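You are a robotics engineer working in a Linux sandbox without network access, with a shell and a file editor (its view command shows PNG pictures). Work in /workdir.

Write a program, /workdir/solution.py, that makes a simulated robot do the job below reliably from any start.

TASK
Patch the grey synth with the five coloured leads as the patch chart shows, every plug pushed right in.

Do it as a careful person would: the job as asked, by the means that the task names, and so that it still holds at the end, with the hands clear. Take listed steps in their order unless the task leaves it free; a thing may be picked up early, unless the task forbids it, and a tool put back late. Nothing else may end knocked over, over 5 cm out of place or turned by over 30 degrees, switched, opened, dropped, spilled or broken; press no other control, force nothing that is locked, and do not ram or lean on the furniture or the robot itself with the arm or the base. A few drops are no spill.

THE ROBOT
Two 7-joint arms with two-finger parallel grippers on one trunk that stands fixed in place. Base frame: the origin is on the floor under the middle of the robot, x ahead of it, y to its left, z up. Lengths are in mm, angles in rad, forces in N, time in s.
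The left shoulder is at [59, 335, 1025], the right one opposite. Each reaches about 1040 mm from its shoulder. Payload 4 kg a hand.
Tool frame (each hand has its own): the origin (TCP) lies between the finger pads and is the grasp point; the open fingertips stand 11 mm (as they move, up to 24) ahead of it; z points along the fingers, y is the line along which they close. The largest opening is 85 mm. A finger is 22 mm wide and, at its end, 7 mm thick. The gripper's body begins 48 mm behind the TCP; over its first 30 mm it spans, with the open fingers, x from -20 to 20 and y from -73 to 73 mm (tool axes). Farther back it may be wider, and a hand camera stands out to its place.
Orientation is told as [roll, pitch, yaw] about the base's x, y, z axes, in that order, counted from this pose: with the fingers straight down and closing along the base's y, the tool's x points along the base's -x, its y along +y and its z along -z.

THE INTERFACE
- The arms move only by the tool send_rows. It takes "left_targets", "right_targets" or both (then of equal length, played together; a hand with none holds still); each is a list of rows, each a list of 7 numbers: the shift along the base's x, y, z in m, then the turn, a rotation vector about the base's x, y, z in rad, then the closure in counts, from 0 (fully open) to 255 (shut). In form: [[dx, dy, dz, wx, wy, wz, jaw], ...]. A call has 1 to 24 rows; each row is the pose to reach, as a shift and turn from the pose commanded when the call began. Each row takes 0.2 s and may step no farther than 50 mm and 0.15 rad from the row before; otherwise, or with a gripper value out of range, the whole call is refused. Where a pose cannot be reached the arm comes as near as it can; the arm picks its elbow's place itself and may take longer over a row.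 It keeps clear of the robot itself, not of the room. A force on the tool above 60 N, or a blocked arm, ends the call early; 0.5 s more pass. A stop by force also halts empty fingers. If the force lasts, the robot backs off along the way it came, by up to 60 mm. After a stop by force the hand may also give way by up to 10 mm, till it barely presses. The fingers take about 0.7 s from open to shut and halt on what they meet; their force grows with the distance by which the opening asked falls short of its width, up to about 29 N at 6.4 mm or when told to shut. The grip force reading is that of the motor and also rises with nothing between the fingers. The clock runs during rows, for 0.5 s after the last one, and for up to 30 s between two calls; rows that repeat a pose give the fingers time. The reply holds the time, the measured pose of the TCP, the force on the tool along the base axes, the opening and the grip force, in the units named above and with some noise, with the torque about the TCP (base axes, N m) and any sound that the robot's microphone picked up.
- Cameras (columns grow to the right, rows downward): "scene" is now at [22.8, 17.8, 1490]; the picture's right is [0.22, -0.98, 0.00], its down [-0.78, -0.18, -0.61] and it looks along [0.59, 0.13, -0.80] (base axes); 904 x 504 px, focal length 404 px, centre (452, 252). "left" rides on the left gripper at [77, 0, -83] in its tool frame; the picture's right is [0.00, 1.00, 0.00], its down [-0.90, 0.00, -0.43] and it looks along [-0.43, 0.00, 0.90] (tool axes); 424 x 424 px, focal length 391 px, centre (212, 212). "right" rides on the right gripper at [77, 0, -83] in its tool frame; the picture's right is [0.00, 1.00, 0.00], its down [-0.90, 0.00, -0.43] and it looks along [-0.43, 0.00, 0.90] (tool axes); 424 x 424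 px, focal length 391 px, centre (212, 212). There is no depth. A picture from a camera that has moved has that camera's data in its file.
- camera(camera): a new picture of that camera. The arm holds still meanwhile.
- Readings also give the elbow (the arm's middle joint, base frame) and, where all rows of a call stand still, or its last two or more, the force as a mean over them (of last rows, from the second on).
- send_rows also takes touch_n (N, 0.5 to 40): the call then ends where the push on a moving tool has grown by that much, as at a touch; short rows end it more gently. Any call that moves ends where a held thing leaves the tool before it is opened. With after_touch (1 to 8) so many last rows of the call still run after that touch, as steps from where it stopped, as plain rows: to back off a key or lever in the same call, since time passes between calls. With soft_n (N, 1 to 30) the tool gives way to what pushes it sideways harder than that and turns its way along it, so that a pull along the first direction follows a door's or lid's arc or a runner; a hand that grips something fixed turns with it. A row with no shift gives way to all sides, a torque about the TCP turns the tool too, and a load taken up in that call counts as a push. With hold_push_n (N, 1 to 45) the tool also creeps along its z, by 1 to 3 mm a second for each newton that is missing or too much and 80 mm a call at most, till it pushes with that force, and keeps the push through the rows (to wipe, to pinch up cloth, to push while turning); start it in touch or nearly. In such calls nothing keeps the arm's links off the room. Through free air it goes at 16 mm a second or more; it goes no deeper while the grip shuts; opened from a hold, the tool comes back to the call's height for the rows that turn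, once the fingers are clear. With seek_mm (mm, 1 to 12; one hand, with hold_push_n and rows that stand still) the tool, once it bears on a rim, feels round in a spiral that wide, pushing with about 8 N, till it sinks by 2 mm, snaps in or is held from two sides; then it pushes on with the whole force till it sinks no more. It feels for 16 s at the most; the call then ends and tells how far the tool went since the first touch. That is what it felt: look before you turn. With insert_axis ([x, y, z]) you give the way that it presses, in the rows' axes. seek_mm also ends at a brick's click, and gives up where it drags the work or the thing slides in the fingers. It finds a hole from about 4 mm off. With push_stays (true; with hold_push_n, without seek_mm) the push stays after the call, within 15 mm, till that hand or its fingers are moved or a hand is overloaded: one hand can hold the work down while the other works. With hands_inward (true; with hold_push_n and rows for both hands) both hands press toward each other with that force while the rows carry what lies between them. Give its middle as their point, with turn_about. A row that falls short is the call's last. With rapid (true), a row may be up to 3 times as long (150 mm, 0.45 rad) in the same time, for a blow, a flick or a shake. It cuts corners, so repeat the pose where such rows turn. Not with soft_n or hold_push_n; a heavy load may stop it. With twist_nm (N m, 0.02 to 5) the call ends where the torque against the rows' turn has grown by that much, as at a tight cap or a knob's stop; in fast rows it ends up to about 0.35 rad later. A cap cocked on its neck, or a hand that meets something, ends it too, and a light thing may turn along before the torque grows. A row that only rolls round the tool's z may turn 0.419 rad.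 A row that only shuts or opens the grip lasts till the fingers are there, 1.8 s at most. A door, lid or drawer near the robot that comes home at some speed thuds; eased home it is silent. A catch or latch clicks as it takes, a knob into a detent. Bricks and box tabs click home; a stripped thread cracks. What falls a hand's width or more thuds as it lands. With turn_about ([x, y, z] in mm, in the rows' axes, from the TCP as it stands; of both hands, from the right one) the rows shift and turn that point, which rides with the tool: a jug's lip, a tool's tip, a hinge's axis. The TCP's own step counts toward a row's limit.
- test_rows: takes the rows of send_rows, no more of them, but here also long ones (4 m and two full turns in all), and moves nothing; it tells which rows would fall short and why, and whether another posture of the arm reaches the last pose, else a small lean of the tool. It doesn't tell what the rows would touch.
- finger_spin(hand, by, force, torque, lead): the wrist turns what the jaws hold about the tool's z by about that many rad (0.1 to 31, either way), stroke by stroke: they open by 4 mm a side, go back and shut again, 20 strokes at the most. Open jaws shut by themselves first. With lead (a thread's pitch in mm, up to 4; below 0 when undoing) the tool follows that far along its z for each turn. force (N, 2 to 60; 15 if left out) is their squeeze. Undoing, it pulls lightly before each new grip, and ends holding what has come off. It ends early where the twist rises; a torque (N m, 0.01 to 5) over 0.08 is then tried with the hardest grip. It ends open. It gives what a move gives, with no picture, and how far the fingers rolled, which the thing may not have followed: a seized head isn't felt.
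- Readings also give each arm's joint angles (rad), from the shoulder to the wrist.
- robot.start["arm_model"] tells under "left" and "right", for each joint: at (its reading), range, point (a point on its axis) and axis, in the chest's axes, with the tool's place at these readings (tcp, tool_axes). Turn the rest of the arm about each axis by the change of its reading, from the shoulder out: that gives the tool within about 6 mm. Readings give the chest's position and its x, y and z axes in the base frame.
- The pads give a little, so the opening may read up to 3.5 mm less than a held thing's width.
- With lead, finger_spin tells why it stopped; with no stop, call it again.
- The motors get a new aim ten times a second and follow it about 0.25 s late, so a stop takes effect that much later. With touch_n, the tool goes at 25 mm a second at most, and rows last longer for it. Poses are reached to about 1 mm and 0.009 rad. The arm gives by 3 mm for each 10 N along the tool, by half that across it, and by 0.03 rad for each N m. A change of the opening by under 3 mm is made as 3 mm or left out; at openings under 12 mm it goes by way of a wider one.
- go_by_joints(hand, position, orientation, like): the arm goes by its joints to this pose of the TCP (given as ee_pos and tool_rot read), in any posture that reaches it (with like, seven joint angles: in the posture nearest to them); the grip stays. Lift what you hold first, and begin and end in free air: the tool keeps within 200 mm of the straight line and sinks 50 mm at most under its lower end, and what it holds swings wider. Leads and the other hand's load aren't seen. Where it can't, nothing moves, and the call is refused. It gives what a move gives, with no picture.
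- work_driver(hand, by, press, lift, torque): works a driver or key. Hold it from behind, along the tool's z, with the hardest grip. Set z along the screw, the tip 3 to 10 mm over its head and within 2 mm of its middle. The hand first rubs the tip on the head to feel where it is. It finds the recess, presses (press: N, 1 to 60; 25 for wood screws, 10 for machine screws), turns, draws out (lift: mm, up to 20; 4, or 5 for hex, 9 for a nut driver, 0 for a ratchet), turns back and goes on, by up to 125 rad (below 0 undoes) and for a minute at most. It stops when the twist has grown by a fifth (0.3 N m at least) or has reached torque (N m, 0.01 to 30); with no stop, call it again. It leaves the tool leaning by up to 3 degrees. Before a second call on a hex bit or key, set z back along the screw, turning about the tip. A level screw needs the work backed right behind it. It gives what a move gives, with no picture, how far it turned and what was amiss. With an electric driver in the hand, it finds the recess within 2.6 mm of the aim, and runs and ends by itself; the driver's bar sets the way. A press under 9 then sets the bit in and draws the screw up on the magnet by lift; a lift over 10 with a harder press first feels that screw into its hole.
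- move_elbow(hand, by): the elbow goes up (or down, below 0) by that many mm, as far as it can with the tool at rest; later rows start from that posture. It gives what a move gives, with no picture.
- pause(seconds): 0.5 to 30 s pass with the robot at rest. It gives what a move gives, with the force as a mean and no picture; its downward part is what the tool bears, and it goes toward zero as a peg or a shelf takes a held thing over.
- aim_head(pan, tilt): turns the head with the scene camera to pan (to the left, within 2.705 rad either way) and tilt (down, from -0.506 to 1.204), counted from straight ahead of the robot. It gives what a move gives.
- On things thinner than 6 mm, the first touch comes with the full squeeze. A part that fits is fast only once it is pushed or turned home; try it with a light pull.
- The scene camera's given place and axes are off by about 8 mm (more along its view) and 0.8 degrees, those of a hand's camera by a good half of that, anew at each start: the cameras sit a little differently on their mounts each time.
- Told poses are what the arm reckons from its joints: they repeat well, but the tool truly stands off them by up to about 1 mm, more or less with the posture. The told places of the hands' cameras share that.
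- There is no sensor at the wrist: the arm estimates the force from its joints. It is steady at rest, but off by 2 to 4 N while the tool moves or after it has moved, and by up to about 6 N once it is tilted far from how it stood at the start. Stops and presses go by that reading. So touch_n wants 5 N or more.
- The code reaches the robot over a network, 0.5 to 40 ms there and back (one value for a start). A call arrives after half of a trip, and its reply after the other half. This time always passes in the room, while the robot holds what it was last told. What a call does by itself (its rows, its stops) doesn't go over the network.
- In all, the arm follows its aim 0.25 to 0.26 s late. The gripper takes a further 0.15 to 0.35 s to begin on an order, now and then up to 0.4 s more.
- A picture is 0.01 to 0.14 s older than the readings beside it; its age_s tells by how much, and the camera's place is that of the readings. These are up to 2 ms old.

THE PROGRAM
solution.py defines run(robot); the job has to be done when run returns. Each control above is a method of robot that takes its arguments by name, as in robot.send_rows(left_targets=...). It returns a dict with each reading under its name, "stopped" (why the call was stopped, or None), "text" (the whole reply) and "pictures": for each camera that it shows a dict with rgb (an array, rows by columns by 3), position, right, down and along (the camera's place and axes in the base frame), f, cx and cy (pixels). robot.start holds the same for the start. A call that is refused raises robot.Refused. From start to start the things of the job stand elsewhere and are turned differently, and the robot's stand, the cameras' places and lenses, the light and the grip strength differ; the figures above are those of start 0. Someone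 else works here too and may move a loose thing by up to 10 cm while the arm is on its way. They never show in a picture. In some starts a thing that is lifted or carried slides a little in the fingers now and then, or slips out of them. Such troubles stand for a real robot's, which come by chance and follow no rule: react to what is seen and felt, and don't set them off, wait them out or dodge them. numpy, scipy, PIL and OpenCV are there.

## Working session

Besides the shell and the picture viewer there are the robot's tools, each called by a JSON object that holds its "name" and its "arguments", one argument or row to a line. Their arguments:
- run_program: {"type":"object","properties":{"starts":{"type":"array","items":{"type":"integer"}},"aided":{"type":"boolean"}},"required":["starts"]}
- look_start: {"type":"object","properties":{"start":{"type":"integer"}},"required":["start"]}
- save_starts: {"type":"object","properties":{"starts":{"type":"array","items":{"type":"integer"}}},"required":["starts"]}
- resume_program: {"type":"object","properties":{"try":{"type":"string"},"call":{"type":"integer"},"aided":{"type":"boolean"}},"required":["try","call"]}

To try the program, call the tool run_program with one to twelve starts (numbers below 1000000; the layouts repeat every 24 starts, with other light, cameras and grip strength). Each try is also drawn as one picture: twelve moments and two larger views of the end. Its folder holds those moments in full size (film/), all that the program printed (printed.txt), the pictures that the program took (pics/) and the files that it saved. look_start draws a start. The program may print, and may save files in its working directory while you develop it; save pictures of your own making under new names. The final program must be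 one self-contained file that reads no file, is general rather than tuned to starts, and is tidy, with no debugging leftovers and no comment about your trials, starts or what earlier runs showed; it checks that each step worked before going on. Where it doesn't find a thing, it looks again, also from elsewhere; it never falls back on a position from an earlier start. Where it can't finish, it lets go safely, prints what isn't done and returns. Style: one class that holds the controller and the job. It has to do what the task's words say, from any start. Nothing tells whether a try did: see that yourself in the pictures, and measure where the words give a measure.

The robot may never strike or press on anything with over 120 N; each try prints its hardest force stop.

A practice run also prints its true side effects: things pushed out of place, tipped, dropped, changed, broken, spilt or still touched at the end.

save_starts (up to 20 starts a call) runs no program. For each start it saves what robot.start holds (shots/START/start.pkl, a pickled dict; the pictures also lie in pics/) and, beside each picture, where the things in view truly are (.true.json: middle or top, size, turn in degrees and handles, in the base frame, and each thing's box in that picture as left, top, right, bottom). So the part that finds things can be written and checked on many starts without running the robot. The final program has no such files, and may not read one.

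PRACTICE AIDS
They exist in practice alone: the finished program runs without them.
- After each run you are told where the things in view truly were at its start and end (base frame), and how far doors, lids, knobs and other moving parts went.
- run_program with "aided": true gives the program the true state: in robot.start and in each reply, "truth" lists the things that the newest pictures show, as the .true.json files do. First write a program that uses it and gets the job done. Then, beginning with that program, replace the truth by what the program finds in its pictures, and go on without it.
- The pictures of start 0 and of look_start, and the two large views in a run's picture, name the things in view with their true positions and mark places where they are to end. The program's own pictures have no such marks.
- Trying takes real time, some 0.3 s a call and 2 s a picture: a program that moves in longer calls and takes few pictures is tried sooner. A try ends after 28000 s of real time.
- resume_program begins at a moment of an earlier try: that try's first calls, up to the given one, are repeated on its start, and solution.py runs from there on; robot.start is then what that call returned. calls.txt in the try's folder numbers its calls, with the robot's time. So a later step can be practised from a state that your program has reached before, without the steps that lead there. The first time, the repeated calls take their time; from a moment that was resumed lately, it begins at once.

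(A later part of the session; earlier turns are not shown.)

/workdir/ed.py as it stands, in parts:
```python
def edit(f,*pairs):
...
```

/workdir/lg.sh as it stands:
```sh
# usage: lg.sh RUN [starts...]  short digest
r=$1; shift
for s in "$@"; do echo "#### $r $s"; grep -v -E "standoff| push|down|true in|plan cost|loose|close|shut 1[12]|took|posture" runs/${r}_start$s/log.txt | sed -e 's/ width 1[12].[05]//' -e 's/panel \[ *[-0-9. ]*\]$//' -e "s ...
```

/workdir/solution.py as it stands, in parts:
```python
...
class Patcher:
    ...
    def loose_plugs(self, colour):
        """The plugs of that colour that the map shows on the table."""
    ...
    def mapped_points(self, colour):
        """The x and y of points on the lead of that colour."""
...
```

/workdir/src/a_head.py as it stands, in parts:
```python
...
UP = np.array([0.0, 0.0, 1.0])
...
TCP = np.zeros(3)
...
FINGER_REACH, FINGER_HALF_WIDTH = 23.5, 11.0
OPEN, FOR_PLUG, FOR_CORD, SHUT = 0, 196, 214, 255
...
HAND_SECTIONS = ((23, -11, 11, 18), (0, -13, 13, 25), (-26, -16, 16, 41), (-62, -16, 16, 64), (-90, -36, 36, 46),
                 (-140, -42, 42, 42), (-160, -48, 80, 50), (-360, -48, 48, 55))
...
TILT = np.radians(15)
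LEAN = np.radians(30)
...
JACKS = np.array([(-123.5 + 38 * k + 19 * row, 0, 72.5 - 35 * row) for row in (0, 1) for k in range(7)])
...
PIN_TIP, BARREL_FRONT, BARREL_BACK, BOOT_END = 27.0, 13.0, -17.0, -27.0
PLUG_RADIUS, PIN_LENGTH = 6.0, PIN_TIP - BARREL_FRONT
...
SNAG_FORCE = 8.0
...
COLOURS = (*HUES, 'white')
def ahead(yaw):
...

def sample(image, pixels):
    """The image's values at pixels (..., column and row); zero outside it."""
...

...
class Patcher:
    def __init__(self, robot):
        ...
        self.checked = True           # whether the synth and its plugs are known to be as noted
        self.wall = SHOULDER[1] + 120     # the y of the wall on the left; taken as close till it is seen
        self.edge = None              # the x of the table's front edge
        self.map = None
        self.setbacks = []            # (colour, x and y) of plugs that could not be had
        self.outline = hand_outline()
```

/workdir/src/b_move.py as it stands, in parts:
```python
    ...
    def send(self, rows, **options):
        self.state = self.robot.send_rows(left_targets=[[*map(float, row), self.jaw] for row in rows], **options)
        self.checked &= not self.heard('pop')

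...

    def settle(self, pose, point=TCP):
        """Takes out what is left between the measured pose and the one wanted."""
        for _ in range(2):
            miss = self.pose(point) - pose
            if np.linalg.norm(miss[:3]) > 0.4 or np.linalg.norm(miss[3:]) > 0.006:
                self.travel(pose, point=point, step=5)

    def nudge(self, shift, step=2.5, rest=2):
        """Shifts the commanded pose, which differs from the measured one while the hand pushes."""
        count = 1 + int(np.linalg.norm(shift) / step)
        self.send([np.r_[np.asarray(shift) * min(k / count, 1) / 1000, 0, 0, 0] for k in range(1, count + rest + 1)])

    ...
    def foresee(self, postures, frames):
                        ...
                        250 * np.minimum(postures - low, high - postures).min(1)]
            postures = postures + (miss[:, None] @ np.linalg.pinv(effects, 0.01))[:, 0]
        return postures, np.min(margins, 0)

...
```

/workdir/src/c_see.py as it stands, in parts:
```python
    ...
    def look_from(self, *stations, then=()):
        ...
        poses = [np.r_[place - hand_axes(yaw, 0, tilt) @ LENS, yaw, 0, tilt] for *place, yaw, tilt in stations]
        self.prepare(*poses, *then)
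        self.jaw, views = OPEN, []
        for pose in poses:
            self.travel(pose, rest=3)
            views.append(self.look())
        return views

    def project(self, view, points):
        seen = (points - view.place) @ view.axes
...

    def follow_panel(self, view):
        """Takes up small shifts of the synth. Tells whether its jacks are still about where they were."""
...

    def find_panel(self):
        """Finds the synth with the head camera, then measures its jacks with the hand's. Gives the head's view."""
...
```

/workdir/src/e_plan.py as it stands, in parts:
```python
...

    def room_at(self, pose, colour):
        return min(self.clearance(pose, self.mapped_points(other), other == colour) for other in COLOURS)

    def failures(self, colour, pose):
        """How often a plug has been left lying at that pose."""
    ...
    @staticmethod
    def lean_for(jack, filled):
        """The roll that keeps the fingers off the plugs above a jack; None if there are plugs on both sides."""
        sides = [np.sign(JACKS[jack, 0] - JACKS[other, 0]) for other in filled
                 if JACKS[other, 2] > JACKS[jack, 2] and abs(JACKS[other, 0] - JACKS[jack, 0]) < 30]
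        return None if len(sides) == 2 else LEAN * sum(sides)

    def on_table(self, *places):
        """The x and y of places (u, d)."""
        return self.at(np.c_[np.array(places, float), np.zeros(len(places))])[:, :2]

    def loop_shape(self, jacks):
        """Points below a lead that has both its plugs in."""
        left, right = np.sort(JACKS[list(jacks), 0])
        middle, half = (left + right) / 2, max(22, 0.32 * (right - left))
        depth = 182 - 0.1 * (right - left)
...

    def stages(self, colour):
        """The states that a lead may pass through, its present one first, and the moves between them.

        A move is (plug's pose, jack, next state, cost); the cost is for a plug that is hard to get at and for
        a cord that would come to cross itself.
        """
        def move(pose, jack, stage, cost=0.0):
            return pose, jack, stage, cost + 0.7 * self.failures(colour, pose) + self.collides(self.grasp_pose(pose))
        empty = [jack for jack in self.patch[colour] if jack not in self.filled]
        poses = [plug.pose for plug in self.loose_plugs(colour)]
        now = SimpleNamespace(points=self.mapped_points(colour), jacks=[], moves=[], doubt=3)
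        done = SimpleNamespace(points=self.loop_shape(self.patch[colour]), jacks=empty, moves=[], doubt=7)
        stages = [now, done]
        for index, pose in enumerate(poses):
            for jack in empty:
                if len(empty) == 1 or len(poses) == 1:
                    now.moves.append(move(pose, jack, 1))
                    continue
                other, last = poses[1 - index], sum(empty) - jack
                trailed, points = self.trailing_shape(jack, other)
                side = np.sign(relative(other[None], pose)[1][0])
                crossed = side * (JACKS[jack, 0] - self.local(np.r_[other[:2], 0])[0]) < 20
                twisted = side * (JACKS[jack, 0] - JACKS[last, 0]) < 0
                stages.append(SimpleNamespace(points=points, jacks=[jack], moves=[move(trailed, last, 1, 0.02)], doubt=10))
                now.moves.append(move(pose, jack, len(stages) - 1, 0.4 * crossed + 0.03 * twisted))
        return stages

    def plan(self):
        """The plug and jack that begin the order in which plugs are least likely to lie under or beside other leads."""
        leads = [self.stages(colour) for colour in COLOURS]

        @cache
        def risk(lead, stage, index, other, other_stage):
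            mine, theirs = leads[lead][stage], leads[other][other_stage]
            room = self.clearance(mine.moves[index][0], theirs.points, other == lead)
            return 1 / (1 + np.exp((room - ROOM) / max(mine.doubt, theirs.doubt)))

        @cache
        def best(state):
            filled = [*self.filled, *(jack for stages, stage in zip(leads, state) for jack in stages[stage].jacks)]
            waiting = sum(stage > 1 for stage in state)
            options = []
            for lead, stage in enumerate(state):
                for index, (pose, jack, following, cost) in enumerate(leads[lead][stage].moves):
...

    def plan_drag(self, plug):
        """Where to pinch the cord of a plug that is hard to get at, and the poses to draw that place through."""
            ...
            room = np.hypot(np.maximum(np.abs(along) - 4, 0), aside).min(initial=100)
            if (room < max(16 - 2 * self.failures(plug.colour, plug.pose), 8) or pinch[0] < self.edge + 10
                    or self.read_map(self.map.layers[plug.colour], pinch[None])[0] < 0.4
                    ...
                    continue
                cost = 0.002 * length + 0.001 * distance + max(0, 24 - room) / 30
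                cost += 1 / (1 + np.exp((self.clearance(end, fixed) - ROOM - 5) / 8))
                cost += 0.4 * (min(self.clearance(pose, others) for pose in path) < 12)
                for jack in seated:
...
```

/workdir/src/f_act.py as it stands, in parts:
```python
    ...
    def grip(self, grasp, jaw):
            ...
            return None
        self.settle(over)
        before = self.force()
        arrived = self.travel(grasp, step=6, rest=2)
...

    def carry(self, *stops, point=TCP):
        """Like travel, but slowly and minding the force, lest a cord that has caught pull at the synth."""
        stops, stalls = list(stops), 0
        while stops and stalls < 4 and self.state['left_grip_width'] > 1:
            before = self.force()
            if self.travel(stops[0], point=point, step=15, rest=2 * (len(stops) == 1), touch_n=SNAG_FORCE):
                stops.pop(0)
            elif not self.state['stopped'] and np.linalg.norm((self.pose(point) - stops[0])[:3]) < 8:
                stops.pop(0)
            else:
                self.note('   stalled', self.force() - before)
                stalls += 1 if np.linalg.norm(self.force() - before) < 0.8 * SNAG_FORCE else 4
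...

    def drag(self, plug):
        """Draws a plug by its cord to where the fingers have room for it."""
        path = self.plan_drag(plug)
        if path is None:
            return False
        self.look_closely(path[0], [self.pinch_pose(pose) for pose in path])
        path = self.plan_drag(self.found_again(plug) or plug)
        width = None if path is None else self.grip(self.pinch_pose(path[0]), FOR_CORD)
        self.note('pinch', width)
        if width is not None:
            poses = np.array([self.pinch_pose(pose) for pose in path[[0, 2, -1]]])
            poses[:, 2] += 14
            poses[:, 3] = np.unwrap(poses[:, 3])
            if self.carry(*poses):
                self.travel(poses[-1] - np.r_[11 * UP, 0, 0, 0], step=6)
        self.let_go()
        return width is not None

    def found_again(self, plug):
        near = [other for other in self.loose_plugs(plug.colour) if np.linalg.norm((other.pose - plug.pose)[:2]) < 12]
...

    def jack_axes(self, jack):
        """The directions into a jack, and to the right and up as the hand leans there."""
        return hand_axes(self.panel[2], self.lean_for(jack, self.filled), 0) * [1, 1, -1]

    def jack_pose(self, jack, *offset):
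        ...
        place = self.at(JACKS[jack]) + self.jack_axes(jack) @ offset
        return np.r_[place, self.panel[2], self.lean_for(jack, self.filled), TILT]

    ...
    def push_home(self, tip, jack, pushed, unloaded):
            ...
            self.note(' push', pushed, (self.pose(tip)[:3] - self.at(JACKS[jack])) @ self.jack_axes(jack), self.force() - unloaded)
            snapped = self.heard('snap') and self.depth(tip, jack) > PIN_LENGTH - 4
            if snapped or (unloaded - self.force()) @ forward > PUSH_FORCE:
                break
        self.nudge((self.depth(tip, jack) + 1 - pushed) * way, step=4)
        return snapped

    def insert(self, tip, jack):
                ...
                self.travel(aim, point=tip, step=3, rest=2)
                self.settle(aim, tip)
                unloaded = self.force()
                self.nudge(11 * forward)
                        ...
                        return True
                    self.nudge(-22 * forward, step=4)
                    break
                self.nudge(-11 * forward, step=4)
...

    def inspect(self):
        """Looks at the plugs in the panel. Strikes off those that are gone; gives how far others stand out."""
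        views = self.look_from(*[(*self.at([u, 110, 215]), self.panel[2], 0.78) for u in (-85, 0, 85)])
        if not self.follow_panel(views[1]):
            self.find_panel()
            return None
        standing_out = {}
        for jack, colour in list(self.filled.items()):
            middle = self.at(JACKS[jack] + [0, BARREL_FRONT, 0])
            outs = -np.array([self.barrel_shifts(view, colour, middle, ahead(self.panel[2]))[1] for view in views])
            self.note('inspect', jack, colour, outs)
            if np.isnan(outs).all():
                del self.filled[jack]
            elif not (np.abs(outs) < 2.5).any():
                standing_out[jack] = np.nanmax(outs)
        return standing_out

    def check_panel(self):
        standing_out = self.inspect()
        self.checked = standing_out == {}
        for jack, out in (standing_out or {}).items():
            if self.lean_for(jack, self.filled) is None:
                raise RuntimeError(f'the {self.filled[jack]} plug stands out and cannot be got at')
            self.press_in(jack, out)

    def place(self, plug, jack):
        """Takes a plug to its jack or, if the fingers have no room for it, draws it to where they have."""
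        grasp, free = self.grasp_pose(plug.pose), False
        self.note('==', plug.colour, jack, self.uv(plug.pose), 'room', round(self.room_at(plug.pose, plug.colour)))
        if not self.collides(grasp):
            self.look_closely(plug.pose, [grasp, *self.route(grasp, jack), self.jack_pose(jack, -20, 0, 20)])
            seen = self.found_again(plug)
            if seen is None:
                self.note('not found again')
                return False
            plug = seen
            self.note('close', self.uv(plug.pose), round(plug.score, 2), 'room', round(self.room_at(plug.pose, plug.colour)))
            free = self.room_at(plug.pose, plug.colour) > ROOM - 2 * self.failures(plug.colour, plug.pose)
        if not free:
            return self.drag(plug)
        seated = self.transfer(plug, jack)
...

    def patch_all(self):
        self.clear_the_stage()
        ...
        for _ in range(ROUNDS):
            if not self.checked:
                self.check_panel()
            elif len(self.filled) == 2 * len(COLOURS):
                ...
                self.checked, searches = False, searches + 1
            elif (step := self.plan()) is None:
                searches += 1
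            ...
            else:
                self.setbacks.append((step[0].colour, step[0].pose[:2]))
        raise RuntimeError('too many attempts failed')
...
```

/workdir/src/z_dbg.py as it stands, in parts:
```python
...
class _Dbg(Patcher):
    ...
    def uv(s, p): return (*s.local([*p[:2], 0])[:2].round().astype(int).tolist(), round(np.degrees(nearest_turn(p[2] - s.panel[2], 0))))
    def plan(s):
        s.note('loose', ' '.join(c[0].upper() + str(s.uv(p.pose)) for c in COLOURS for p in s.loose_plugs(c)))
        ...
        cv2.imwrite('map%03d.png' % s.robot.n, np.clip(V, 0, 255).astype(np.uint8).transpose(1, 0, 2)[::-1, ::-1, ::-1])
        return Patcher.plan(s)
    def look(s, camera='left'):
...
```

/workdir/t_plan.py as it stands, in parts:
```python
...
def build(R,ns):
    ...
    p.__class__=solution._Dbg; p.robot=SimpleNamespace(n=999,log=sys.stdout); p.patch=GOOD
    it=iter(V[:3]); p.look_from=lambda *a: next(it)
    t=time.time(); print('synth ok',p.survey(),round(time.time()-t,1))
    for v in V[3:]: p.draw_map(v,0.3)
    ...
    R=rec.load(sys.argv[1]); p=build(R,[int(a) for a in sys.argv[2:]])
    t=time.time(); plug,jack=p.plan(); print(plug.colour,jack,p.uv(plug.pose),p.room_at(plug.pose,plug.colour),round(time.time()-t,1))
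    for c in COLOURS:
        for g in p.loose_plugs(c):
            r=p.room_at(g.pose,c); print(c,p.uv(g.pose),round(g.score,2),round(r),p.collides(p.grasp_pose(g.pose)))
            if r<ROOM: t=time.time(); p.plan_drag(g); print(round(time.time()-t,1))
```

```bash
cd /workdir && sh lg.sh 011 0 | head -70; grep -E "posture|took" runs/011_start0/log.txt | head -8 | cut -c1-220
```

```text
#### 011 0
[20] panel [676.72  72.44   0.05] [ 1.72  2.7  -0.16  0.    0.01 -0.  ] 41 wall 484 edge 389 
[26] == yellow 7 (15, 116, -3) room 36
[38] front [ 0.6 -1.7] 
[44]  probe 0 0 [ 5.06 -0.41 -0.19] [-5.1  1.3  0. ] roll 0.0
[57] == green 10 (-292, -30, -11) room 37
[71] front [-0.1 -2.2] 
[77]  probe 0 0 [ 5.19 -0.45 -0.48] [-4.7  1.7 -0.5] roll 0.0
[90] == yellow 4 (49, 107, -66) room 41
[102] front [-0.1 -2.4] 
[108]  probe 0 0 [ 4.87 -0.28 -0.8 ] [-4.1  1.3  0.5] roll 0.0
[119] == blue 11 (132, 75, -32) room 34
[131] front [-0.3 -2.5] 
[137]  probe 0 0 [ 4.82 -0.31 -0.59] [-4.8  0.9  0.4] roll 0.52
[150] == white 13 (-39, 70, -18) room 32
[162] front [-1.4 -2.3] 
[168]  probe 0 0 [ 4.76 -0.31 -0.43] [-4.1  0.8  0. ] roll 0.0
[179] == red 0 (-212, 19, 33) room 36
[179] drag plan 0.24 pinch (-177, 70, 33) to (-137, 89, 49) plug to (-183, 49, 49)
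[181] drag plan 0.24 pinch (-177, 70, 33) to (-136, 89, 49) plug to (-183, 49, 49)
[188] pinch 2.7
[201] == red 0 (-228, 55, 40) room 35
[213] front [-0.2 -2.4] 
[219]  probe 0 0 [ 5.27 -0.61 -0.47] [-4.6  0.6 -0.9] roll 0.0
[230] == red 9 (-179, 34, 33) room 60
[230] drag plan 1.03 pinch (-148, 87, 30) to (-167, 128, 4) plug to (-171, 66, 4)
[232] drag plan 1.17 pinch (-147, 87, 30) to (-166, 128, 5) plug to (-171, 66, 5)
[239] pinch 2.7
[252] == red 9 (-183, 61, 25) room 60
[263] front [ 0.5 -1.7] 
[267]  probe 0 0 [ 4.93 -0.08 -0.08] [-3.7  1.   0.3] roll 0.0
[278] == blue 3 (168, 94, -55) room 61
[290] front [ 0.4 -1.5] 
[296]  probe 0 0 [ 4.95 -0.05 -0.2 ] [-4.6  2.2  0.7] roll 0.0
[307] == white 6 (-68, 35, 42) room 21
[313] == white 6 (-67, 36, 42) room 20
[319] == white 6 (-67, 36, 41) room 20
[325] == white 6 (-68, 35, 41) room 21
[331] == white 6 (-67, 36, 42) room 20
[337] == white 6 (-68, 35, 42) room 21
[343] == white 6 (-67, 35, 41) room 21
[349] == white 6 (-68, 35, 41) room 21
[355] == white 6 (-68, 35, 42) room 21
[361] == white 6 (-67, 35, 42) room 21
[367] == white 6 (-67, 36, 42) room 20
[373] == white 6 (-67, 36, 42) room 21
[379] == white 6 (-68, 36, 43) room 21
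[385] == white 6 (-68, 36, 41) room 21
[391] == white 6 (-68, 35, 41) room 21
[397] == white 6 (-67, 35, 41) room 21
[403] == white 6 (-68, 35, 41) room 21
[409] == white 6 (-68, 35, 41) room 21
[415] == white 6 (-68, 35, 41) room 21
[421] == white 6 (-68, 36, 43) room 21
[427] == white 6 (-67, 35, 41) room 21
[433] == white 6 (-67, 36, 42) room 21
[439] == white 6 (-67, 36, 42) room 20
[445] == white 6 (-67, 36, 42) room 20
[451] == white 6 (-67, 36, 42) room 21
[457] == white 6 (-67, 36, 42) room 21
[463] == white 6 (-68, 36, 43) room 21
[469] == white 6 (-68, 36, 42) room 21
[475] == white 6 (-68, 36, 43) room 21
[475] drag plan 1.92 pinch (-15, 99, 40) to (39, 158, 41) plug to (-15, 96, 41)
[479] pinch None
[486] == white 6 (-68, 35, 41) room 21
[492] == white 6 (-67, 35, 42) room 21
[498] == white 6 (-68, 36, 43) room 21
[504] == white 6 (-68, 36, 43) room 21
[510] == white 6 (-68, 35, 42) room 21
[2] posture [ 30.  16.  14.  24.  39.  56.  73.  90. 107. 124. 142. 129. 112.  96.  82.  77.  84.] 20
[3]    took [ 0.57  0.34  0.37  1.59 -0.1   1.09 -0.19] [ 0.53  0.34  0.32  1.59 -0.08  1.09 -0.2 ] [-0.5 -0.1 -0.1 -0.   0.  -0. ]
[9] posture [    23.     34.     32.     34.     26.    -33.    -52.    -32.    -40.    -51.    -60.    -67.    -73.    -92.    -89.    -49. -12911.] 5
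[10]    took [-0.25  0.46 -0.83  1.56  0.44  1.16 -0.66] [-0.22  0.44 -0.78  1.56  0.41  1.15 -0.64] [-0.5 -0.2 -0.5  0.   0.  -0. ]
[50] posture [ 56.  42.  39.  50.  64.  80.  93. 100.  78.  56.  33.  10. -12. -31. -46. -52. -44.] 13
[51]    took [ 0.12  0.35 -0.25  1.58  0.15  1.09 -0.41] [ 0.12  0.35 -0.26  1.57  0.16  1.1  -0.42] [ 0.7 -0.2  0.3  0.   0.  -0. ]
[58] posture [-44. -61. -63. -52. -34. -14.   7.  27.  46.  65.  58.  51.  45.  39.  34.  32.  35.] 19
[59]    took [ 0.51  0.34  0.28  1.59 -0.06  1.08 -0.22] [ 0.48  0.33  0.25  1.59 -0.05  1.08 -0.23] [-0.3 -0.2 -0.2 -0.  -0.   0. ]
```

```bash
cd /workdir && sh lg.sh 011 13 | head -90
```

```text
#### 011 13
[22] panel [710.15 129.5   -0.19] [-0.91 -4.38 -0.88 -0.01  0.01 -0.01] 41 wall 483 edge 398 
[28] == red 0 (-111, 132, 32) room 35
[40] front [ 1.  -1.7] 
[46]  probe 0 0 [ 5.06 -0.23 -0.17] [-5.8  0.1 -1.6] roll 0.0
[57] == red 9 (-56, 67, -38) room 53
[71] front [ 1.  -1.7] 
[77]  probe 0 0 [ 6.9  -0.04 -0.7 ] [-3.4 -0.1  1.5] roll 0.0
[90] == white 13 (40, 132, 38) room 36
[100] front [-1.8 -2.7] 
[106]  probe 0 0 [ 4.97 -0.01 -0.47] [-2.8  1.3  0.9] roll 0.0
[117] == yellow 7 (89, 64, 0) room 26
[129] front [ 0.7 -2.1] 
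[135]  probe 0 0 [ 4.39  0.   -0.68] [-2.8  1.4  0.8] roll 0.52
[146] == green 10 (-226, 67, 22) room 37
[159] front [ 0.4 -2.3] 
[163]  probe 0 0 [ 5.1  -0.26 -0.01] [-4.6  1.2  2. ] roll 0.0
[174] == yellow 4 (78, 67, -56) room 24
[186] front [ 0.5 -2.4] 
[192]  probe 0 0 [ 5.22 -0.14 -0.57] [-3.3  1.6 -0.3] roll 0.0
[203] == blue 3 (262, -45, -10) room 34
[203] drag plan 0.31 pinch (243, 55, -8) to (177, 99, -34) plug to (233, 14, -34)
[205] drag plan 0.31 pinch (244, 55, -8) to (177, 99, -34) plug to (234, 14, -34)
[212] pinch 2.5
[225] == white 6 (-48, 143, 85) room 4
[227] drag plan 0.73 pinch (34, 153, 78) to (151, 178, 79) plug to (71, 162, 79)
[229] drag plan 0.64 pinch (24, 151, 78) to (124, 85, 113) plug to (58, 114, 113)
[234] pinch 2.8
[249] == white 6 (50, 110, 96) room 27
[261] front [-1.8 -2.4] 
[267]  probe 0 0 [ 4.71  0.15 -0.44] [-4.4 -0.9 -0.8] roll 0.0
[278] == blue 11 (235, 15, -33) room 30
[291] front [ 1.1 -1.7] 
   [293] stopped in row 5 (left hand): the force on the tool changed by as much as was asked; the commanded pose now li []
[293]    NOT ARRIVED [689.55  84.75 768.11  -0.19   0.52   0.26] [688.07  79.35 775.19  -0.19   0.51   0.27] [ 0.91  1.08  0.53  1.18  0.14  0.92 -0.47] [293.9, 40.1, 1220.0]
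[293]    stalled [-3.8 -1.7  3.8]
[294]    NOT ARRIVED [689.55  84.75 768.11  -0.19   0.52   0.26] [689.15  80.96 771.8   -0.19   0.52   0.27] [ 0.91  1.09  0.53  1.17  0.14  0.92 -0.47] [296.1, 39.0, 1217.0]
[295]    NOT ARRIVED [697.41  83.26 768.11  -0.19   0.52   0.26] [690.04  81.   769.34  -0.2    0.52   0.26] [ 0.9   1.09  0.52  1.17  0.14  0.91 -0.46] [296.8, 40.0, 1216.2]
[296]    NOT ARRIVED [697.41  83.26 768.11  -0.19   0.52   0.26] [690.49  80.96 767.43  -0.21   0.52   0.25] [ 0.9   1.1   0.52  1.16  0.14  0.92 -0.46] [299.9, 41.1, 1214.0]
[298]  probe 0 0 [10.8   3.27  2.04] [ 6.9 -3.4 -0.6] roll 0.52
[320] no jacks seen
[351] inspect 0 red [1.4 nan nan]
[351] inspect 9 red [1.  0.9 nan]
[351] inspect 13 white [nan nan 1.2]
[351] inspect 7 yellow [1.3 0.9 nan]
[351] inspect 10 green [0.9 0.9 0.9]
[351] inspect 4 yellow [nan 1.3 1.3]
[351] inspect 6 white [nan nan 3.6]
[373] inspect 0 red [3.1 nan nan]
[373] inspect 9 red [ 0.2  0.4 -5.8]
[373] inspect 13 white [ nan  nan -4.2]
[373] inspect 7 yellow [ 2.4 -9.9  nan]
[373] inspect 10 green [-0.8 -0.4 -1.8]
[373] inspect 4 yellow [ nan -0.3 -1.1]
[373] inspect 6 white [nan nan  1.]
   [390]  ['left hand out of reach, approached as far as the arm can: row 13 (row 13: joint 4 at its end (1 is at the shoulder); short by 24.0']
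[390]    NOT ARRIVED [766.5  -28.03 810.8    0.02   0.52   0.26] [713.24  -0.01 906.55   0.02   0.39   0.24] [ 0.71  1.3   0.91  0.04 -0.43  1.85 -0.53] [372.9, 69.8, 1131.9]
[427] inspect 0 red [1.3 nan nan]
[427] inspect 9 red [0.6 0.8 nan]
[427] inspect 13 white [nan nan 1.2]
[427] inspect 7 yellow [1.1 0.9 nan]
[427] inspect 10 green [0.6 1.  0.9]
[427] inspect 4 yellow [nan 1.5 1.4]
[427] inspect 6 white [nan nan  4.]
[447] inspect 0 red [2.3 nan nan]
[447] inspect 9 red [-0.6 -0.4 -0.6]
[447] inspect 13 white [ nan  nan -6.3]
[447] inspect 7 yellow [ 1.9 -3.3  nan]
[447] inspect 10 green [-1.7 -1.7 -2.7]
[447] inspect 4 yellow [ nan -1.5 -2.4]
[447] inspect 6 white [ nan  nan -0.1]
   [450]  ['left hand out of reach, approached as far as the arm can: row 13 (row 13: joint 4 at its end (1 is at the shoulder); short by 25.0']
[450]    NOT ARRIVED [775.95 -28.1  810.8    0.01   0.52   0.26] [718.73   0.24 906.17   0.01   0.39   0.24] [ 0.71  1.3   1.19  0.04 -0.71  1.84 -0.52] [374.1, 70.9, 1131.0]
[457] inspect 0 red [2.8 nan nan]
[457] inspect 9 red [  0.2   0.2 -11.1]
[457] inspect 13 white [ nan  nan -4.9]
[457] inspect 7 yellow [ 2.7 11.3  nan]
[457] inspect 10 green [-1.1 -0.8 -1.5]
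[457] inspect 4 yellow [ nan -0.9 -1.4]
[457] inspect 6 white [nan nan 0.4]
   [474]  ['left hand out of reach, approached as far as the arm can: row 12 (row 12: joint 4 at its end (1 is at the shoulder); short by 4.0 ']
[474]    NOT ARRIVED [775.92 -28.11 810.8    0.01   0.52   0.26] [718.17   1.86 906.92   0.02   0.39   0.24] [ 0.7   1.3   0.95  0.04 -0.47  1.84 -0.52] [374.9, 72.9, 1133.0]
[489]    NOT ARRIVED [725.   173.62 920.     0.01   0.     0.26] [725.9  177.2  916.4    0.01   0.     0.26] [ 0.58  0.89  0.74  1.08 -0.59  1.1   0.08] [341.3, 155.8, 1285.0]
[522] inspect 0 red [1.1 nan nan]
[522] inspect 9 red [  0.5   0.8 -11.6]
[522] inspect 13 white [nan nan 1.1]
[522] inspect 7 yellow [1.2 1.2 nan]
[522] inspect 10 green [0.3 0.9 1. ]
[522] inspect 4 yellow [nan 1.4 1.4]
[522] inspect 6 white [nan nan 4.1]
```

```bash
cd /workdir && awk -F'[][]' '$2>=272 && $2<=352' runs/011_start13/log.txt | cut -c1-190; python3 rec.py 011_start13 3 0.9 276 280 291 316 318 320
```

```text
[278] loose G(-165, 113, 75) B(235, 15, -33) B(268, 30, -33)
[278] plan cost 0.29
[278] == blue 11 (235, 15, -33) room 30
[280] close (234, 16, -34) 0.99 room 28
[285] down [-0.36 -0.41 -0.05  0.    0.    0.01] [-0.4 -1.6  1.1]
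[287] shut 12.0
[291]    true in hand [ 2.56 -0.13 21.48] -100.0 110
[291] front [ 1.1 -1.7] width 12.0 panel [-0.27 -0.05 -0.01]
   [293] stopped in row 5 (left hand): the force on the tool changed by as much as was asked; the commanded pose now li []
[293]    NOT ARRIVED [689.55  84.75 768.11  -0.19   0.52   0.26] [688.07  79.35 775.19  -0.19   0.51   0.27] [ 0.91  1.08  0.53  1.18  0.14  0.92 -0.47] [293.9, 40.1, 1220.0]
[293]    stalled [-3.8 -1.7  3.8]
[294]    NOT ARRIVED [689.55  84.75 768.11  -0.19   0.52   0.26] [689.15  80.96 771.8   -0.19   0.52   0.27] [ 0.91  1.09  0.53  1.17  0.14  0.92 -0.47] [296.1, 39.0, 1217.0]
[295]    NOT ARRIVED [697.41  83.26 768.11  -0.19   0.52   0.26] [690.04  81.   769.34  -0.2    0.52   0.26] [ 0.9   1.09  0.52  1.17  0.14  0.91 -0.46] [296.8, 40.0, 1216.2]
[296]    NOT ARRIVED [697.41  83.26 768.11  -0.19   0.52   0.26] [690.49  80.96 767.43  -0.21   0.52   0.25] [ 0.9   1.1   0.52  1.16  0.14  0.92 -0.46] [299.9, 41.1, 1214.0]
[298]  probe 0 0 [10.8   3.27  2.04] [ 6.9 -3.4 -0.6] roll 0.52
[299]  push 18 [22.23  3.25  2.69] [ 8.7 -2.  -3.7]
[300]  push 20.5 [25.46  2.89  2.78] [11.5 -1.4 -3.4]
[301]  push 23 [28.28  2.71  2.87] [ 8.6 -1.6 -3.6]
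[302]  push 25.5 [29.73  2.78  3.02] [ 7.5 -2.6 -2.6]
[303]  push 28 [32.88  3.38  3.03] [ 8.7 -2.9 -2.5]
[304]  push 30.5 [35.43  3.51  2.87] [10.3 -3.8 -2.1]
[320] no jacks seen
[321] posture [ -28. -687. -733. -463.   31.   43.   60.   79.   85.   66.   31.  -59.   51.   25.  -21.  -46.  -14.] 16
[322]    took [ 0.31  0.33  0.02  1.58  0.04  1.08 -0.32] [ 0.33  0.33  0.04  1.58  0.03  1.08 -0.31] [ 0.4  0.1  0.5  0.  -0.   0. ]
[334] posture [-1923.   -22.   -11.  -106.   -95.     5.    30.    22.    12.     3.    -6.   -14.   -53.   -30.   -32.    67.   -17.] 12
[335]    took [ 0.06  0.36 -0.33  1.57  0.19  1.1  -0.45] [ 0.07  0.36 -0.32  1.57  0.18  1.09 -0.44] [ 0.1 -0.1 -0.3 -0.  -0.   0. ]
[344] posture [-16.  -9.  37. -23. -70.  11.  34.  35.  35.  36.  36.  37.  12.  42.  70.  68.  68.] 29
[345]    took [ 0.98  0.45  1.01  1.61 -0.4   1.15  0.09] [ 0.95  0.44  0.95  1.6  -0.37  1.15  0.06] [-0.1  0.  -0.2  0.   0.  -0. ]
[351] inspect 0 red [1.4 nan nan]
[351] inspect 9 red [1.  0.9 nan]
[351] inspect 13 white [nan nan 1.2]
[351] inspect 7 yellow [1.3 0.9 nan]
[351] inspect 10 green [0.9 0.9 0.9]
[351] inspect 4 yellow [nan 1.3 1.3]
[351] inspect 6 white [nan nan 3.6]
[352] posture [ 54.  39.  37.  47.  62.  80.  97. 101. 102. 103. 104. 105. 106.  95.  82.  77.  84.] 23
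```

View /workdir/v/a.png

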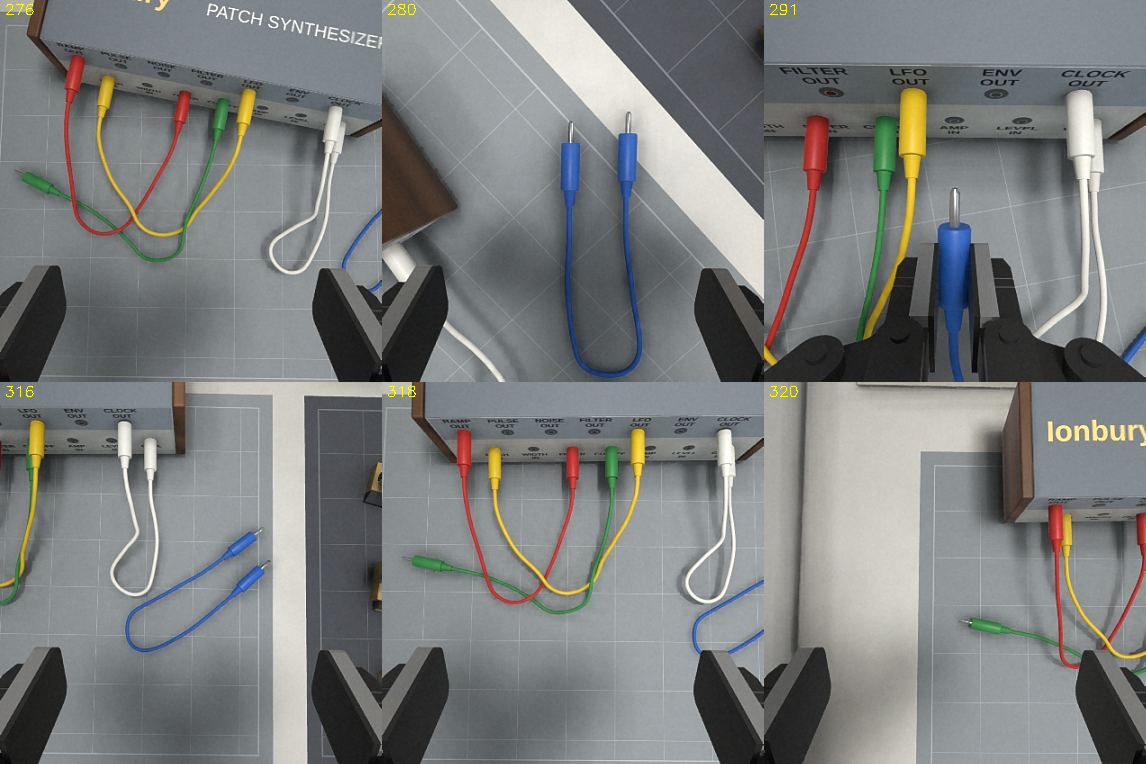

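```bash
cd /workdir && python3 - <<'E'
from ed import edit
edit('a_head.py',
("def sample(image",'''@cache
def lean_for(jack, filled):
    """The roll with which the hand passes the plugs in the filled jacks round a jack; None if there is none."""
    u, _, h = (JACKS[list(filled - {jack})] - JACKS[jack]).T
    z, _, _, half_width = np.transpose(HAND_SECTIONS)
    for lean in (0, LEAN, -LEAN):
        aside, up = u * np.cos(lean) - h * np.sin(lean), u * np.sin(lean) + h * np.cos(lean)
        if (np.abs(aside) > PLUG_RADIUS + np.interp(up, FINGER_REACH - 2 - z, half_width, left=-np.inf)).all():
            return lean
    return None


def sample(image'''))
edit('b_move.py',
("""            postures = postures + (miss[:, None] @ np.linalg.pinv(effects, 0.01))[:, 0]
""","""            damped = effects.transpose(0, 2, 1) @ effects + 2e-4 * np.eye(6)
            postures = postures + (effects @ np.linalg.solve(damped, miss[..., None]))[..., 0]
"""),
(("    def settle","    def nudge"),'''    def settle(self, pose, point=TCP):
        """Takes out what little is left between the measured pose and the one wanted. Tells whether it is little."""
        for _ in range(2):
            miss = self.pose(point) - pose
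            if np.linalg.norm(miss[:3]) > 3:
                return False
            if np.linalg.norm(miss[:3]) > 0.4 or np.linalg.norm(miss[3:]) > 0.006:
                self.travel(pose, point=point, step=5)
        return np.linalg.norm((self.pose(point) - pose)[:3]) < 1.5

'''))
edit('c_see.py',
("""        self.prepare(*poses, *then)
        self.jaw, views = OPEN, []
        for pose in poses:
            self.travel(pose, rest=3)
""","""        self.prepare(*poses, *then)
        views = []
        for pose in poses:
            if views:
                self.prepare(pose)
            self.jaw = OPEN
            self.travel(pose, rest=3)
"""),
(("    def follow_panel","    def find_panel"),'''    def follow_panel(self, *views):
        """Takes up small shifts of the synth. Tells whether its jacks are still about where they were."""
        sightings, before = [sighting for view in views for sighting in self.sight_jacks(view, 5)], self.panel

        def misses(panel):
            self.panel = panel
            jacks = self.at(JACKS)
            return np.concatenate([self.project(view, jacks[jack]) - pixel for view, jack, pixel in sightings]
                                  + [(panel - before) / [4, 4, 0.006]])
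        fit = least_squares(misses, before, loss='soft_l1', x_scale=[1, 1, 0.005])
        return np.median(np.abs(misses(fit.x))) < 1.5 and len(sightings) >= len(views)

'''))
edit('e_plan.py',
(("    def room_at","    def failures"),'''    def room_at(self, plug, colours=COLOURS):
        return min(self.clearance(plug.pose, self.mapped_points(colour), colour == plug.colour) for colour in colours)

'''),
(("    def failures","    def on_table"),'''    def failures(self, plug):
        """How often a plug has been left lying where it is."""
        return sum(other.colour == plug.colour and np.linalg.norm((other.pose - plug.pose)[:2]) < 15
                   for other in self.setbacks)

    def empty_jacks(self, colour):
        return [jack for jack in self.patch[colour] if jack not in self.filled]

'''),
(("    def stages","    def plan_drag"),'''    def stages(self, colour):
        """The states that a lead may pass through, its present one first, and the moves between them.

        A move is (plug, jack, next state, cost); the cost is for a plug that is hard to get at and for
        a cord that would come to cross itself.
        """
        def move(pose, jack, stage, cost=0.0):
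            return SimpleNamespace(colour=colour, pose=pose), jack, stage, cost + self.collides(self.grasp_pose(pose))
        empty = self.empty_jacks(colour)
        poses = [plug.pose for plug in self.loose_plugs(colour)]
        now = SimpleNamespace(points=self.mapped_points(colour), jacks=[], moves=[], doubt=3, begun=len(empty) == 1)
        stages = [now, SimpleNamespace(points=self.loop_shape(colour), jacks=empty, moves=[], doubt=7, begun=False)]
        for index, pose in enumerate(poses):
            for jack in empty:
                if len(poses) == 1:
                    now.moves.append(move(pose, jack, 1, len(empty) - 1))
                    continue
                other, last = poses[1 - index], sum(empty) - jack
                trailed, points = self.trailing_shape(jack, other)
                side = np.sign(relative(other[None], pose)[1][0])
                crossed = side * (JACKS[jack, 0] - self.local(np.r_[other[:2], 0])[0]) < 20
                twisted = side * (JACKS[jack, 0] - JACKS[last, 0]) < 0
                now.moves.append(move(pose, jack, len(stages), 0.4 * crossed + 0.03 * twisted))
                stages.append(SimpleNamespace(points=points, jacks=[jack], moves=[move(trailed, last, 1, 0.02)],
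                                              doubt=10, begun=True))
        return stages

    def stuck_plug(self):
        """A plug of a lead that the fingers can't get at and that no other step will free; None if there is none."""
        finished = [colour for colour in COLOURS if not self.empty_jacks(colour)]
        for colour in COLOURS:
            plugs = self.loose_plugs(colour)
            if all(self.collides(self.grasp_pose(plug.pose)) or self.room_at(plug, [colour, *finished]) < ROOM - 6
                   for plug in plugs):
                for plug in plugs:
                    if self.failures(plug) < 2:
                        return plug
        return None

    def plan(self):
        """The plug and jack that begin the order in which plugs are least likely to lie under or beside other leads."""
        leads = [self.stages(colour) for colour in COLOURS]

        @cache
        def risk(lead, stage, index, other, other_stage):
            mine, theirs = leads[lead][stage], leads[other][other_stage]
            room = self.clearance(mine.moves[index][0].pose, theirs.points, other == lead)
            return 1 / (1 + np.exp((room - ROOM) / max(mine.doubt, theirs.doubt)))

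        @cache
        def best(state):
            present = [stages[stage] for stages, stage in zip(leads, state)]
            filled = frozenset(self.filled).union(*(stage.jacks for stage in present))
            if any(lean_for(jack, filled) is None for jack in set(sum(self.patch.values(), ())) - filled):
                return np.inf, None
            options = []
            for lead, stage in enumerate(state):
                for index, (plug, jack, following, cost) in enumerate(present[lead].moves):
                    cost += max(risk(lead, stage, index, *other) for other in enumerate(state))
                    cost *= 1 + 0.08 * len(filled)
                    cost += 0.2 * bool(lean_for(jack, filled)) + 0.05 * sum(other.begun for other in present)
                    cost += 0 if any(state) else 0.5 * max(self.failures(plug) - 1, 0)
                    options.append((cost + best((*state[:lead], following, *state[lead + 1:]))[0], (plug, jack)))
            return min(options, key=lambda option: option[0], default=(0, None))
        cost, step = best((0,) * len(leads))
        self.note('plan cost', round(cost, 2))
        return step if cost < np.inf else None

'''),
('''    def loop_shape(self, jacks):
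        """Points below a lead that has both its plugs in."""
        left, right = np.sort(JACKS[list(jacks), 0])
''','''    def loop_shape(self, colour):
        """Points below a lead once it has both its plugs in."""
        left, right = np.sort(JACKS[list(self.patch[colour]), 0])
'''),
("""        options = []
        for index in range(3, len(cord), 2):""","""        loops = np.concatenate([self.loop_shape(colour) for colour in COLOURS if colour != plug.colour])
        options = []
        for index in range(3, len(cord)):"""),
("room < max(16 - 2 * self.failures(plug.colour, plug.pose), 8) or","room < 12 or"),
("max(0, 24 - room) / 30\n","max(0, 24 - room) / 30 + max(0, 17 - room) / 4\n"),
("""                cost += 0.4 * (min(""","""                cost += 0.25 * (self.clearance(end, loops) < ROOM + 5)
                cost += 0.4 * (min("""))
edit('f_act.py',
("""        self.settle(over)
        before""","""        self.settle(over)
        before"""),
(("    def carry","    def drag"),'''    def carry(self, *stops, point=TCP):
        """Like travel, but slowly and minding the force, lest something that has caught shift the synth."""
        for index, stop in enumerate(stops, 1):
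            self.travel(stop, point=point, step=15, rest=2 * (index == len(stops)), touch_n=SNAG_FORCE)
            if (self.state['stopped'] or self.state['left_grip_width'] < 1
                    or np.linalg.norm((self.pose(point) - stop)[:3]) > 6):
                self.note('   stalled', self.force(), self.state['left_grip_width'])
                return False
        return True

'''),
(("    def drag","    def found_again"),'''    def drag(self, plug):
        """Draws a plug by its cord to where the fingers have room for it."""
        path = self.plan_drag(plug)
        if path is not None:
            self.look_closely(path[0], [self.pinch_pose(pose) for pose in path])
            path = self.plan_drag(self.found_again(plug) or plug)
        if path is None:
            return False
        poses = np.array([self.pinch_pose(pose) for pose in path[[0, 2, -1]]])
        poses[:, 3] = np.unwrap(poses[:, 3])
        width = self.grip(poses[0], FOR_CORD)
        self.note('pinch', width)
        drawn = bool(width) and self.carry(*poses + np.r_[14 * UP, 0, 0, 0])
        if drawn:
            self.travel(poses[-1] + np.r_[3 * UP, 0, 0, 0], step=6)
        self.let_go()
        return drawn

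'''),
("""    def jack_axes(self, jack):
        \"\"\"The directions into a jack, and to the right and up as the hand leans there.\"\"\"
        return hand_axes(self.panel[2], self.lean_for(jack, self.filled), 0) * [1, 1, -1]
""","""    def lean_at(self, jack):
        return lean_for(jack, frozenset(self.filled))

    def jack_axes(self, jack):
        \"\"\"The directions into a jack, and to the right and up as the hand leans there.\"\"\"
        return hand_axes(self.panel[2], self.lean_at(jack), 0) * [1, 1, -1]
"""),
("self.panel[2], self.lean_for(jack, self.filled), TILT]","self.panel[2], self.lean_at(jack), TILT]"),
("""            snapped = self.heard('snap') and self.depth(tip, jack) > PIN_LENGTH - 4
            if snapped or (unloaded - self.force()) @ forward > PUSH_FORCE:
                break
        self.nudge((self.depth(tip, jack) + 1 - pushed) * way, step=4)
""","""            depth = self.depth(tip, jack)
            snapped = self.heard('snap') and depth > PIN_LENGTH - 4
            if snapped or depth > PIN_LENGTH + 4 or (unloaded - self.force()) @ forward > PUSH_FORCE:
                break
        self.nudge((depth + 1 - pushed) * way, step=4)
"""),
("""                self.settle(aim, tip)
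""","""                if not self.settle(aim, tip):
                    self.note('   unsettled', self.pose(tip) - aim)
                    break
"""),
("""                    self.nudge(-22 * forward, step=4)
""","""                    self.nudge(-(self.depth(tip, jack) + 8) * forward, step=4)
"""),
(("    def inspect","    def patch_all"),'''    def inspect(self):
        """How far each plug stands out of its jack, NaN if it is gone; None if the synth had to be found anew."""
        stations = np.array([-110, 0, 125])
        views = self.look_from(*[(*self.at([u, 110, 215]), self.panel[2], 0.78) for u in stations])
        if not self.follow_panel(*views):
            self.find_panel()
            return None
        outs = {}
        for jack, colour in self.filled.items():
            view = views[np.abs(stations - JACKS[jack, 0]).argmin()]
            middle = self.at(JACKS[jack] + [0, BARREL_FRONT, 0])
            outs[jack] = -self.barrel_shifts(view, colour, middle, ahead(self.panel[2]))[1]
        self.note('inspect', *(f'{self.filled[jack][0]}{jack}:{out:.1f}' for jack, out in outs.items()))
        return outs

    def check_panel(self):
        """Sees that the synth is in place and its plugs are in, more strictly after the pop of one coming out."""
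        outs = self.inspect()
        if outs is None:
            return
        self.checked, limit, self.popped = True, 2.5 if self.popped else 6, False
        for jack, out in outs.items():
            if np.isnan(out):
                del self.filled[jack]
            elif out > limit and self.lean_at(jack) is None:
                raise RuntimeError(f'the {self.filled[jack]} plug stands out and cannot be got at')
            elif out > limit:
                self.press_in(jack, out)
                self.checked = False

    def place(self, plug, jack):
        """Takes a plug to its jack or, if the fingers have no room for it, draws it to where they have."""
        grasp = self.grasp_pose(plug.pose)
        self.note('==', plug.colour, jack, self.uv(plug.pose), 'room', round(self.room_at(plug)))
        if jack is None or self.collides(grasp):
            return self.drag(plug)
        self.look_closely(plug.pose, [grasp, *self.route(grasp, jack), self.jack_pose(jack, -20, 0, 20)])
        plug = self.found_again(plug)
        if plug is None:
            self.note('not found again')
            return False
        self.note('close', self.uv(plug.pose), round(plug.score, 2), 'room', round(self.room_at(plug)))
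        if self.room_at(plug) < ROOM - 2 * self.failures(plug):
            return self.drag(plug)
        seated = self.transfer(plug, jack)
        self.let_go()
        if seated:
            self.filled[jack] = plug.colour
            self.checked &= len(self.filled) < 2 * len(COLOURS)
        return seated

'''),
("            if not self.checked:\n","            if self.popped or not self.checked:\n"),
("elif (step := self.plan()) is None:","elif (step := self.next_step()) is None:"),
("self.setbacks.append((step[0].colour, step[0].pose[:2]))","self.setbacks.append(step[0])"),
("    def patch_all",'''    def next_step(self):
        """The plug to deal with next and its jack, which is None if it only has to be freed."""
        stuck = self.stuck_plug()
        return (stuck, None) if stuck else self.plan()

    def patch_all'''))
edit('b_move.py',("self.checked &= not self.heard('pop')","self.popped |= self.heard('pop')"))
edit('a_head.py',("        self.wall = SH","        self.popped = False           # whether a plug was heard coming out since they were looked at\n        self.wall = SH"),
("# (colour, x and y) of plugs that could not be had","# plugs, as they lay, that could not be had"))
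edit('z_dbg.py',("    def plan(s):","    def next_step(s):"),("return Patcher.plan(s)","t = _tm.process_time(); r = Patcher.next_step(s); s.note('plan cost time', round(_tm.process_time() - t, 1)); return r"))
E
sed -i 's/p.survey(),/p.survey(*SURVEYS[0]),/; s/p.look_from=lambda \*a: next(it)/p.look_from=lambda *a: V[:3]/; s/p.plan()/p.next_step()/; s/p.room_at(plug.pose,plug.colour)/p.room_at(plug)/; s/p.room_at(g.pose,c)/p.room_at(g)/; s/if r<ROOM:/if r<ROOM or p.collides(p.grasp_pose(g.pose)):/' t_plan.py
sh mk.sh; python3 rec.py 011_start0 | cut -c1-420; python3 t_plan.py 011_start0 22 24 26;  python3 t_plan.py 011_start0 175 177 179; python3 t_plan.py 011_start0 303 305 307; python3 -c "
from solution import *
for j,f in ((11,{4}),(11,{4,6}),(11,{5,10}),(10,{3,11}),(7,{0}),(4,{10,11,3,5}),(13,{6,5}),(9,{3,10}),(0,set())): print(j,f,lean_for(j,frozenset(f)))"
```

```text
[6, 8, 12, 14, 16, 18, 20, 22, 24, 26, 28, 38, 53, 55, 57, 61, 71, 86, 88, 90, 92, 102, 115, 117, 119, 121, 131, 146, 148, 150, 152, 162, 175, 177, 179, 181, 197, 199, 201, 203, 213, 226, 228, 230, 232, 248, 250, 252, 254, 263, 274, 276, 278, 280, 290, 303, 305, 307, 309, 311, 313, 315, 317, 319, 321, 323, 325, 327, 329, 331, 333, 335, 337, 339, 341, 343, 345, 347, 349, 351, 353, 355, 357, 359, 361, 363, 365, 367, 36
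synth ok True 0.4
[999] loose R(-213, 18, 24) R(-252, 35, 24) Y(15, 116, -3) Y(57, 117, -3) G(-292, -30, -11) G(-334, -38, -11) B(168, 97, -31) B(132, 75, -31) W(-39, 70, -16) W(-79, 56, -17)
[999] plan cost 4.02
[999] plan cost time 0.5
yellow 7 (15, 116, -3) 35.5 0.7
red (-213, 18, 24) 0.97 37 True
[999] drag plan 0.18 pinch (-196, 56, 24) to (-124, 90, 56) plug to (-159, 67, 56)
0.5
red (-252, 35, 24) 0.97 35 False
yellow (15, 116, -3) 0.98 36 False
yellow (57, 117, -3) 0.96 31 False
green (-292, -30, -11) 0.96 37 False
green (-334, -38, -11) 0.96 35 True
0.0
blue (168, 97, -31) 0.98 37 False
blue (132, 75, -31) 0.98 35 False
white (-39, 70, -16) 1.0 37 False
white (-79, 56, -17) 0.98 35 False
synth ok True 0.3
[999] loose R(-212, 19, 33) R(-251, 36, 30) G(-167, 113, 77) B(168, 94, -55) W(-70, 34, 38)
[999] plan cost time 0.1
white None (-70, 34, 38) 23.07963138474743 0.2
red (-212, 19, 33) 0.98 36 True
[999] drag plan 0.22 pinch (-185, 58, 33) to (-155, 91, 39) plug to (-185, 54, 39)
0.2
red (-251, 36, 30) 0.98 36 False
green (-167, 113, 77) 0.97 9 False
[999] drag plan 0.87 pinch (-112, 127, 71) to (-40, 161, 68) plug to (-93, 140, 68)
0.5
blue (168, 94, -55) 0.98 62 False
white (-70, 34, 38) 0.99 23 True
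[999] drag plan 2.13 pinch (-17, 104, 38) to (13, 137, 39) plug to (-42, 70, 39)
0.1
synth ok True 0.3
[999] loose G(-170, 114, 89) W(-68, 35, 42)
[999] plan cost time 0.0
white None (-68, 35, 42) 21.053763860354167 0.1
green (-170, 114, 89) 0.97 65 False
white (-68, 35, 42) 0.93 21 True
0.0
11 {4} 0.5235987755982988
11 {4, 6} None
11 {10, 5} -0.5235987755982988
10 {11, 3} 0.5235987755982988
7 {0} 0.5235987755982988
4 {11, 10, 3, 5} 0
13 {5, 6} 0.5235987755982988
9 {10, 3} -0.5235987755982988
0 set() 0
```

```bash
cd /workdir && python3 rec.py 011_start0 3 1.2 148 177 305
```

```text
(no output)
```

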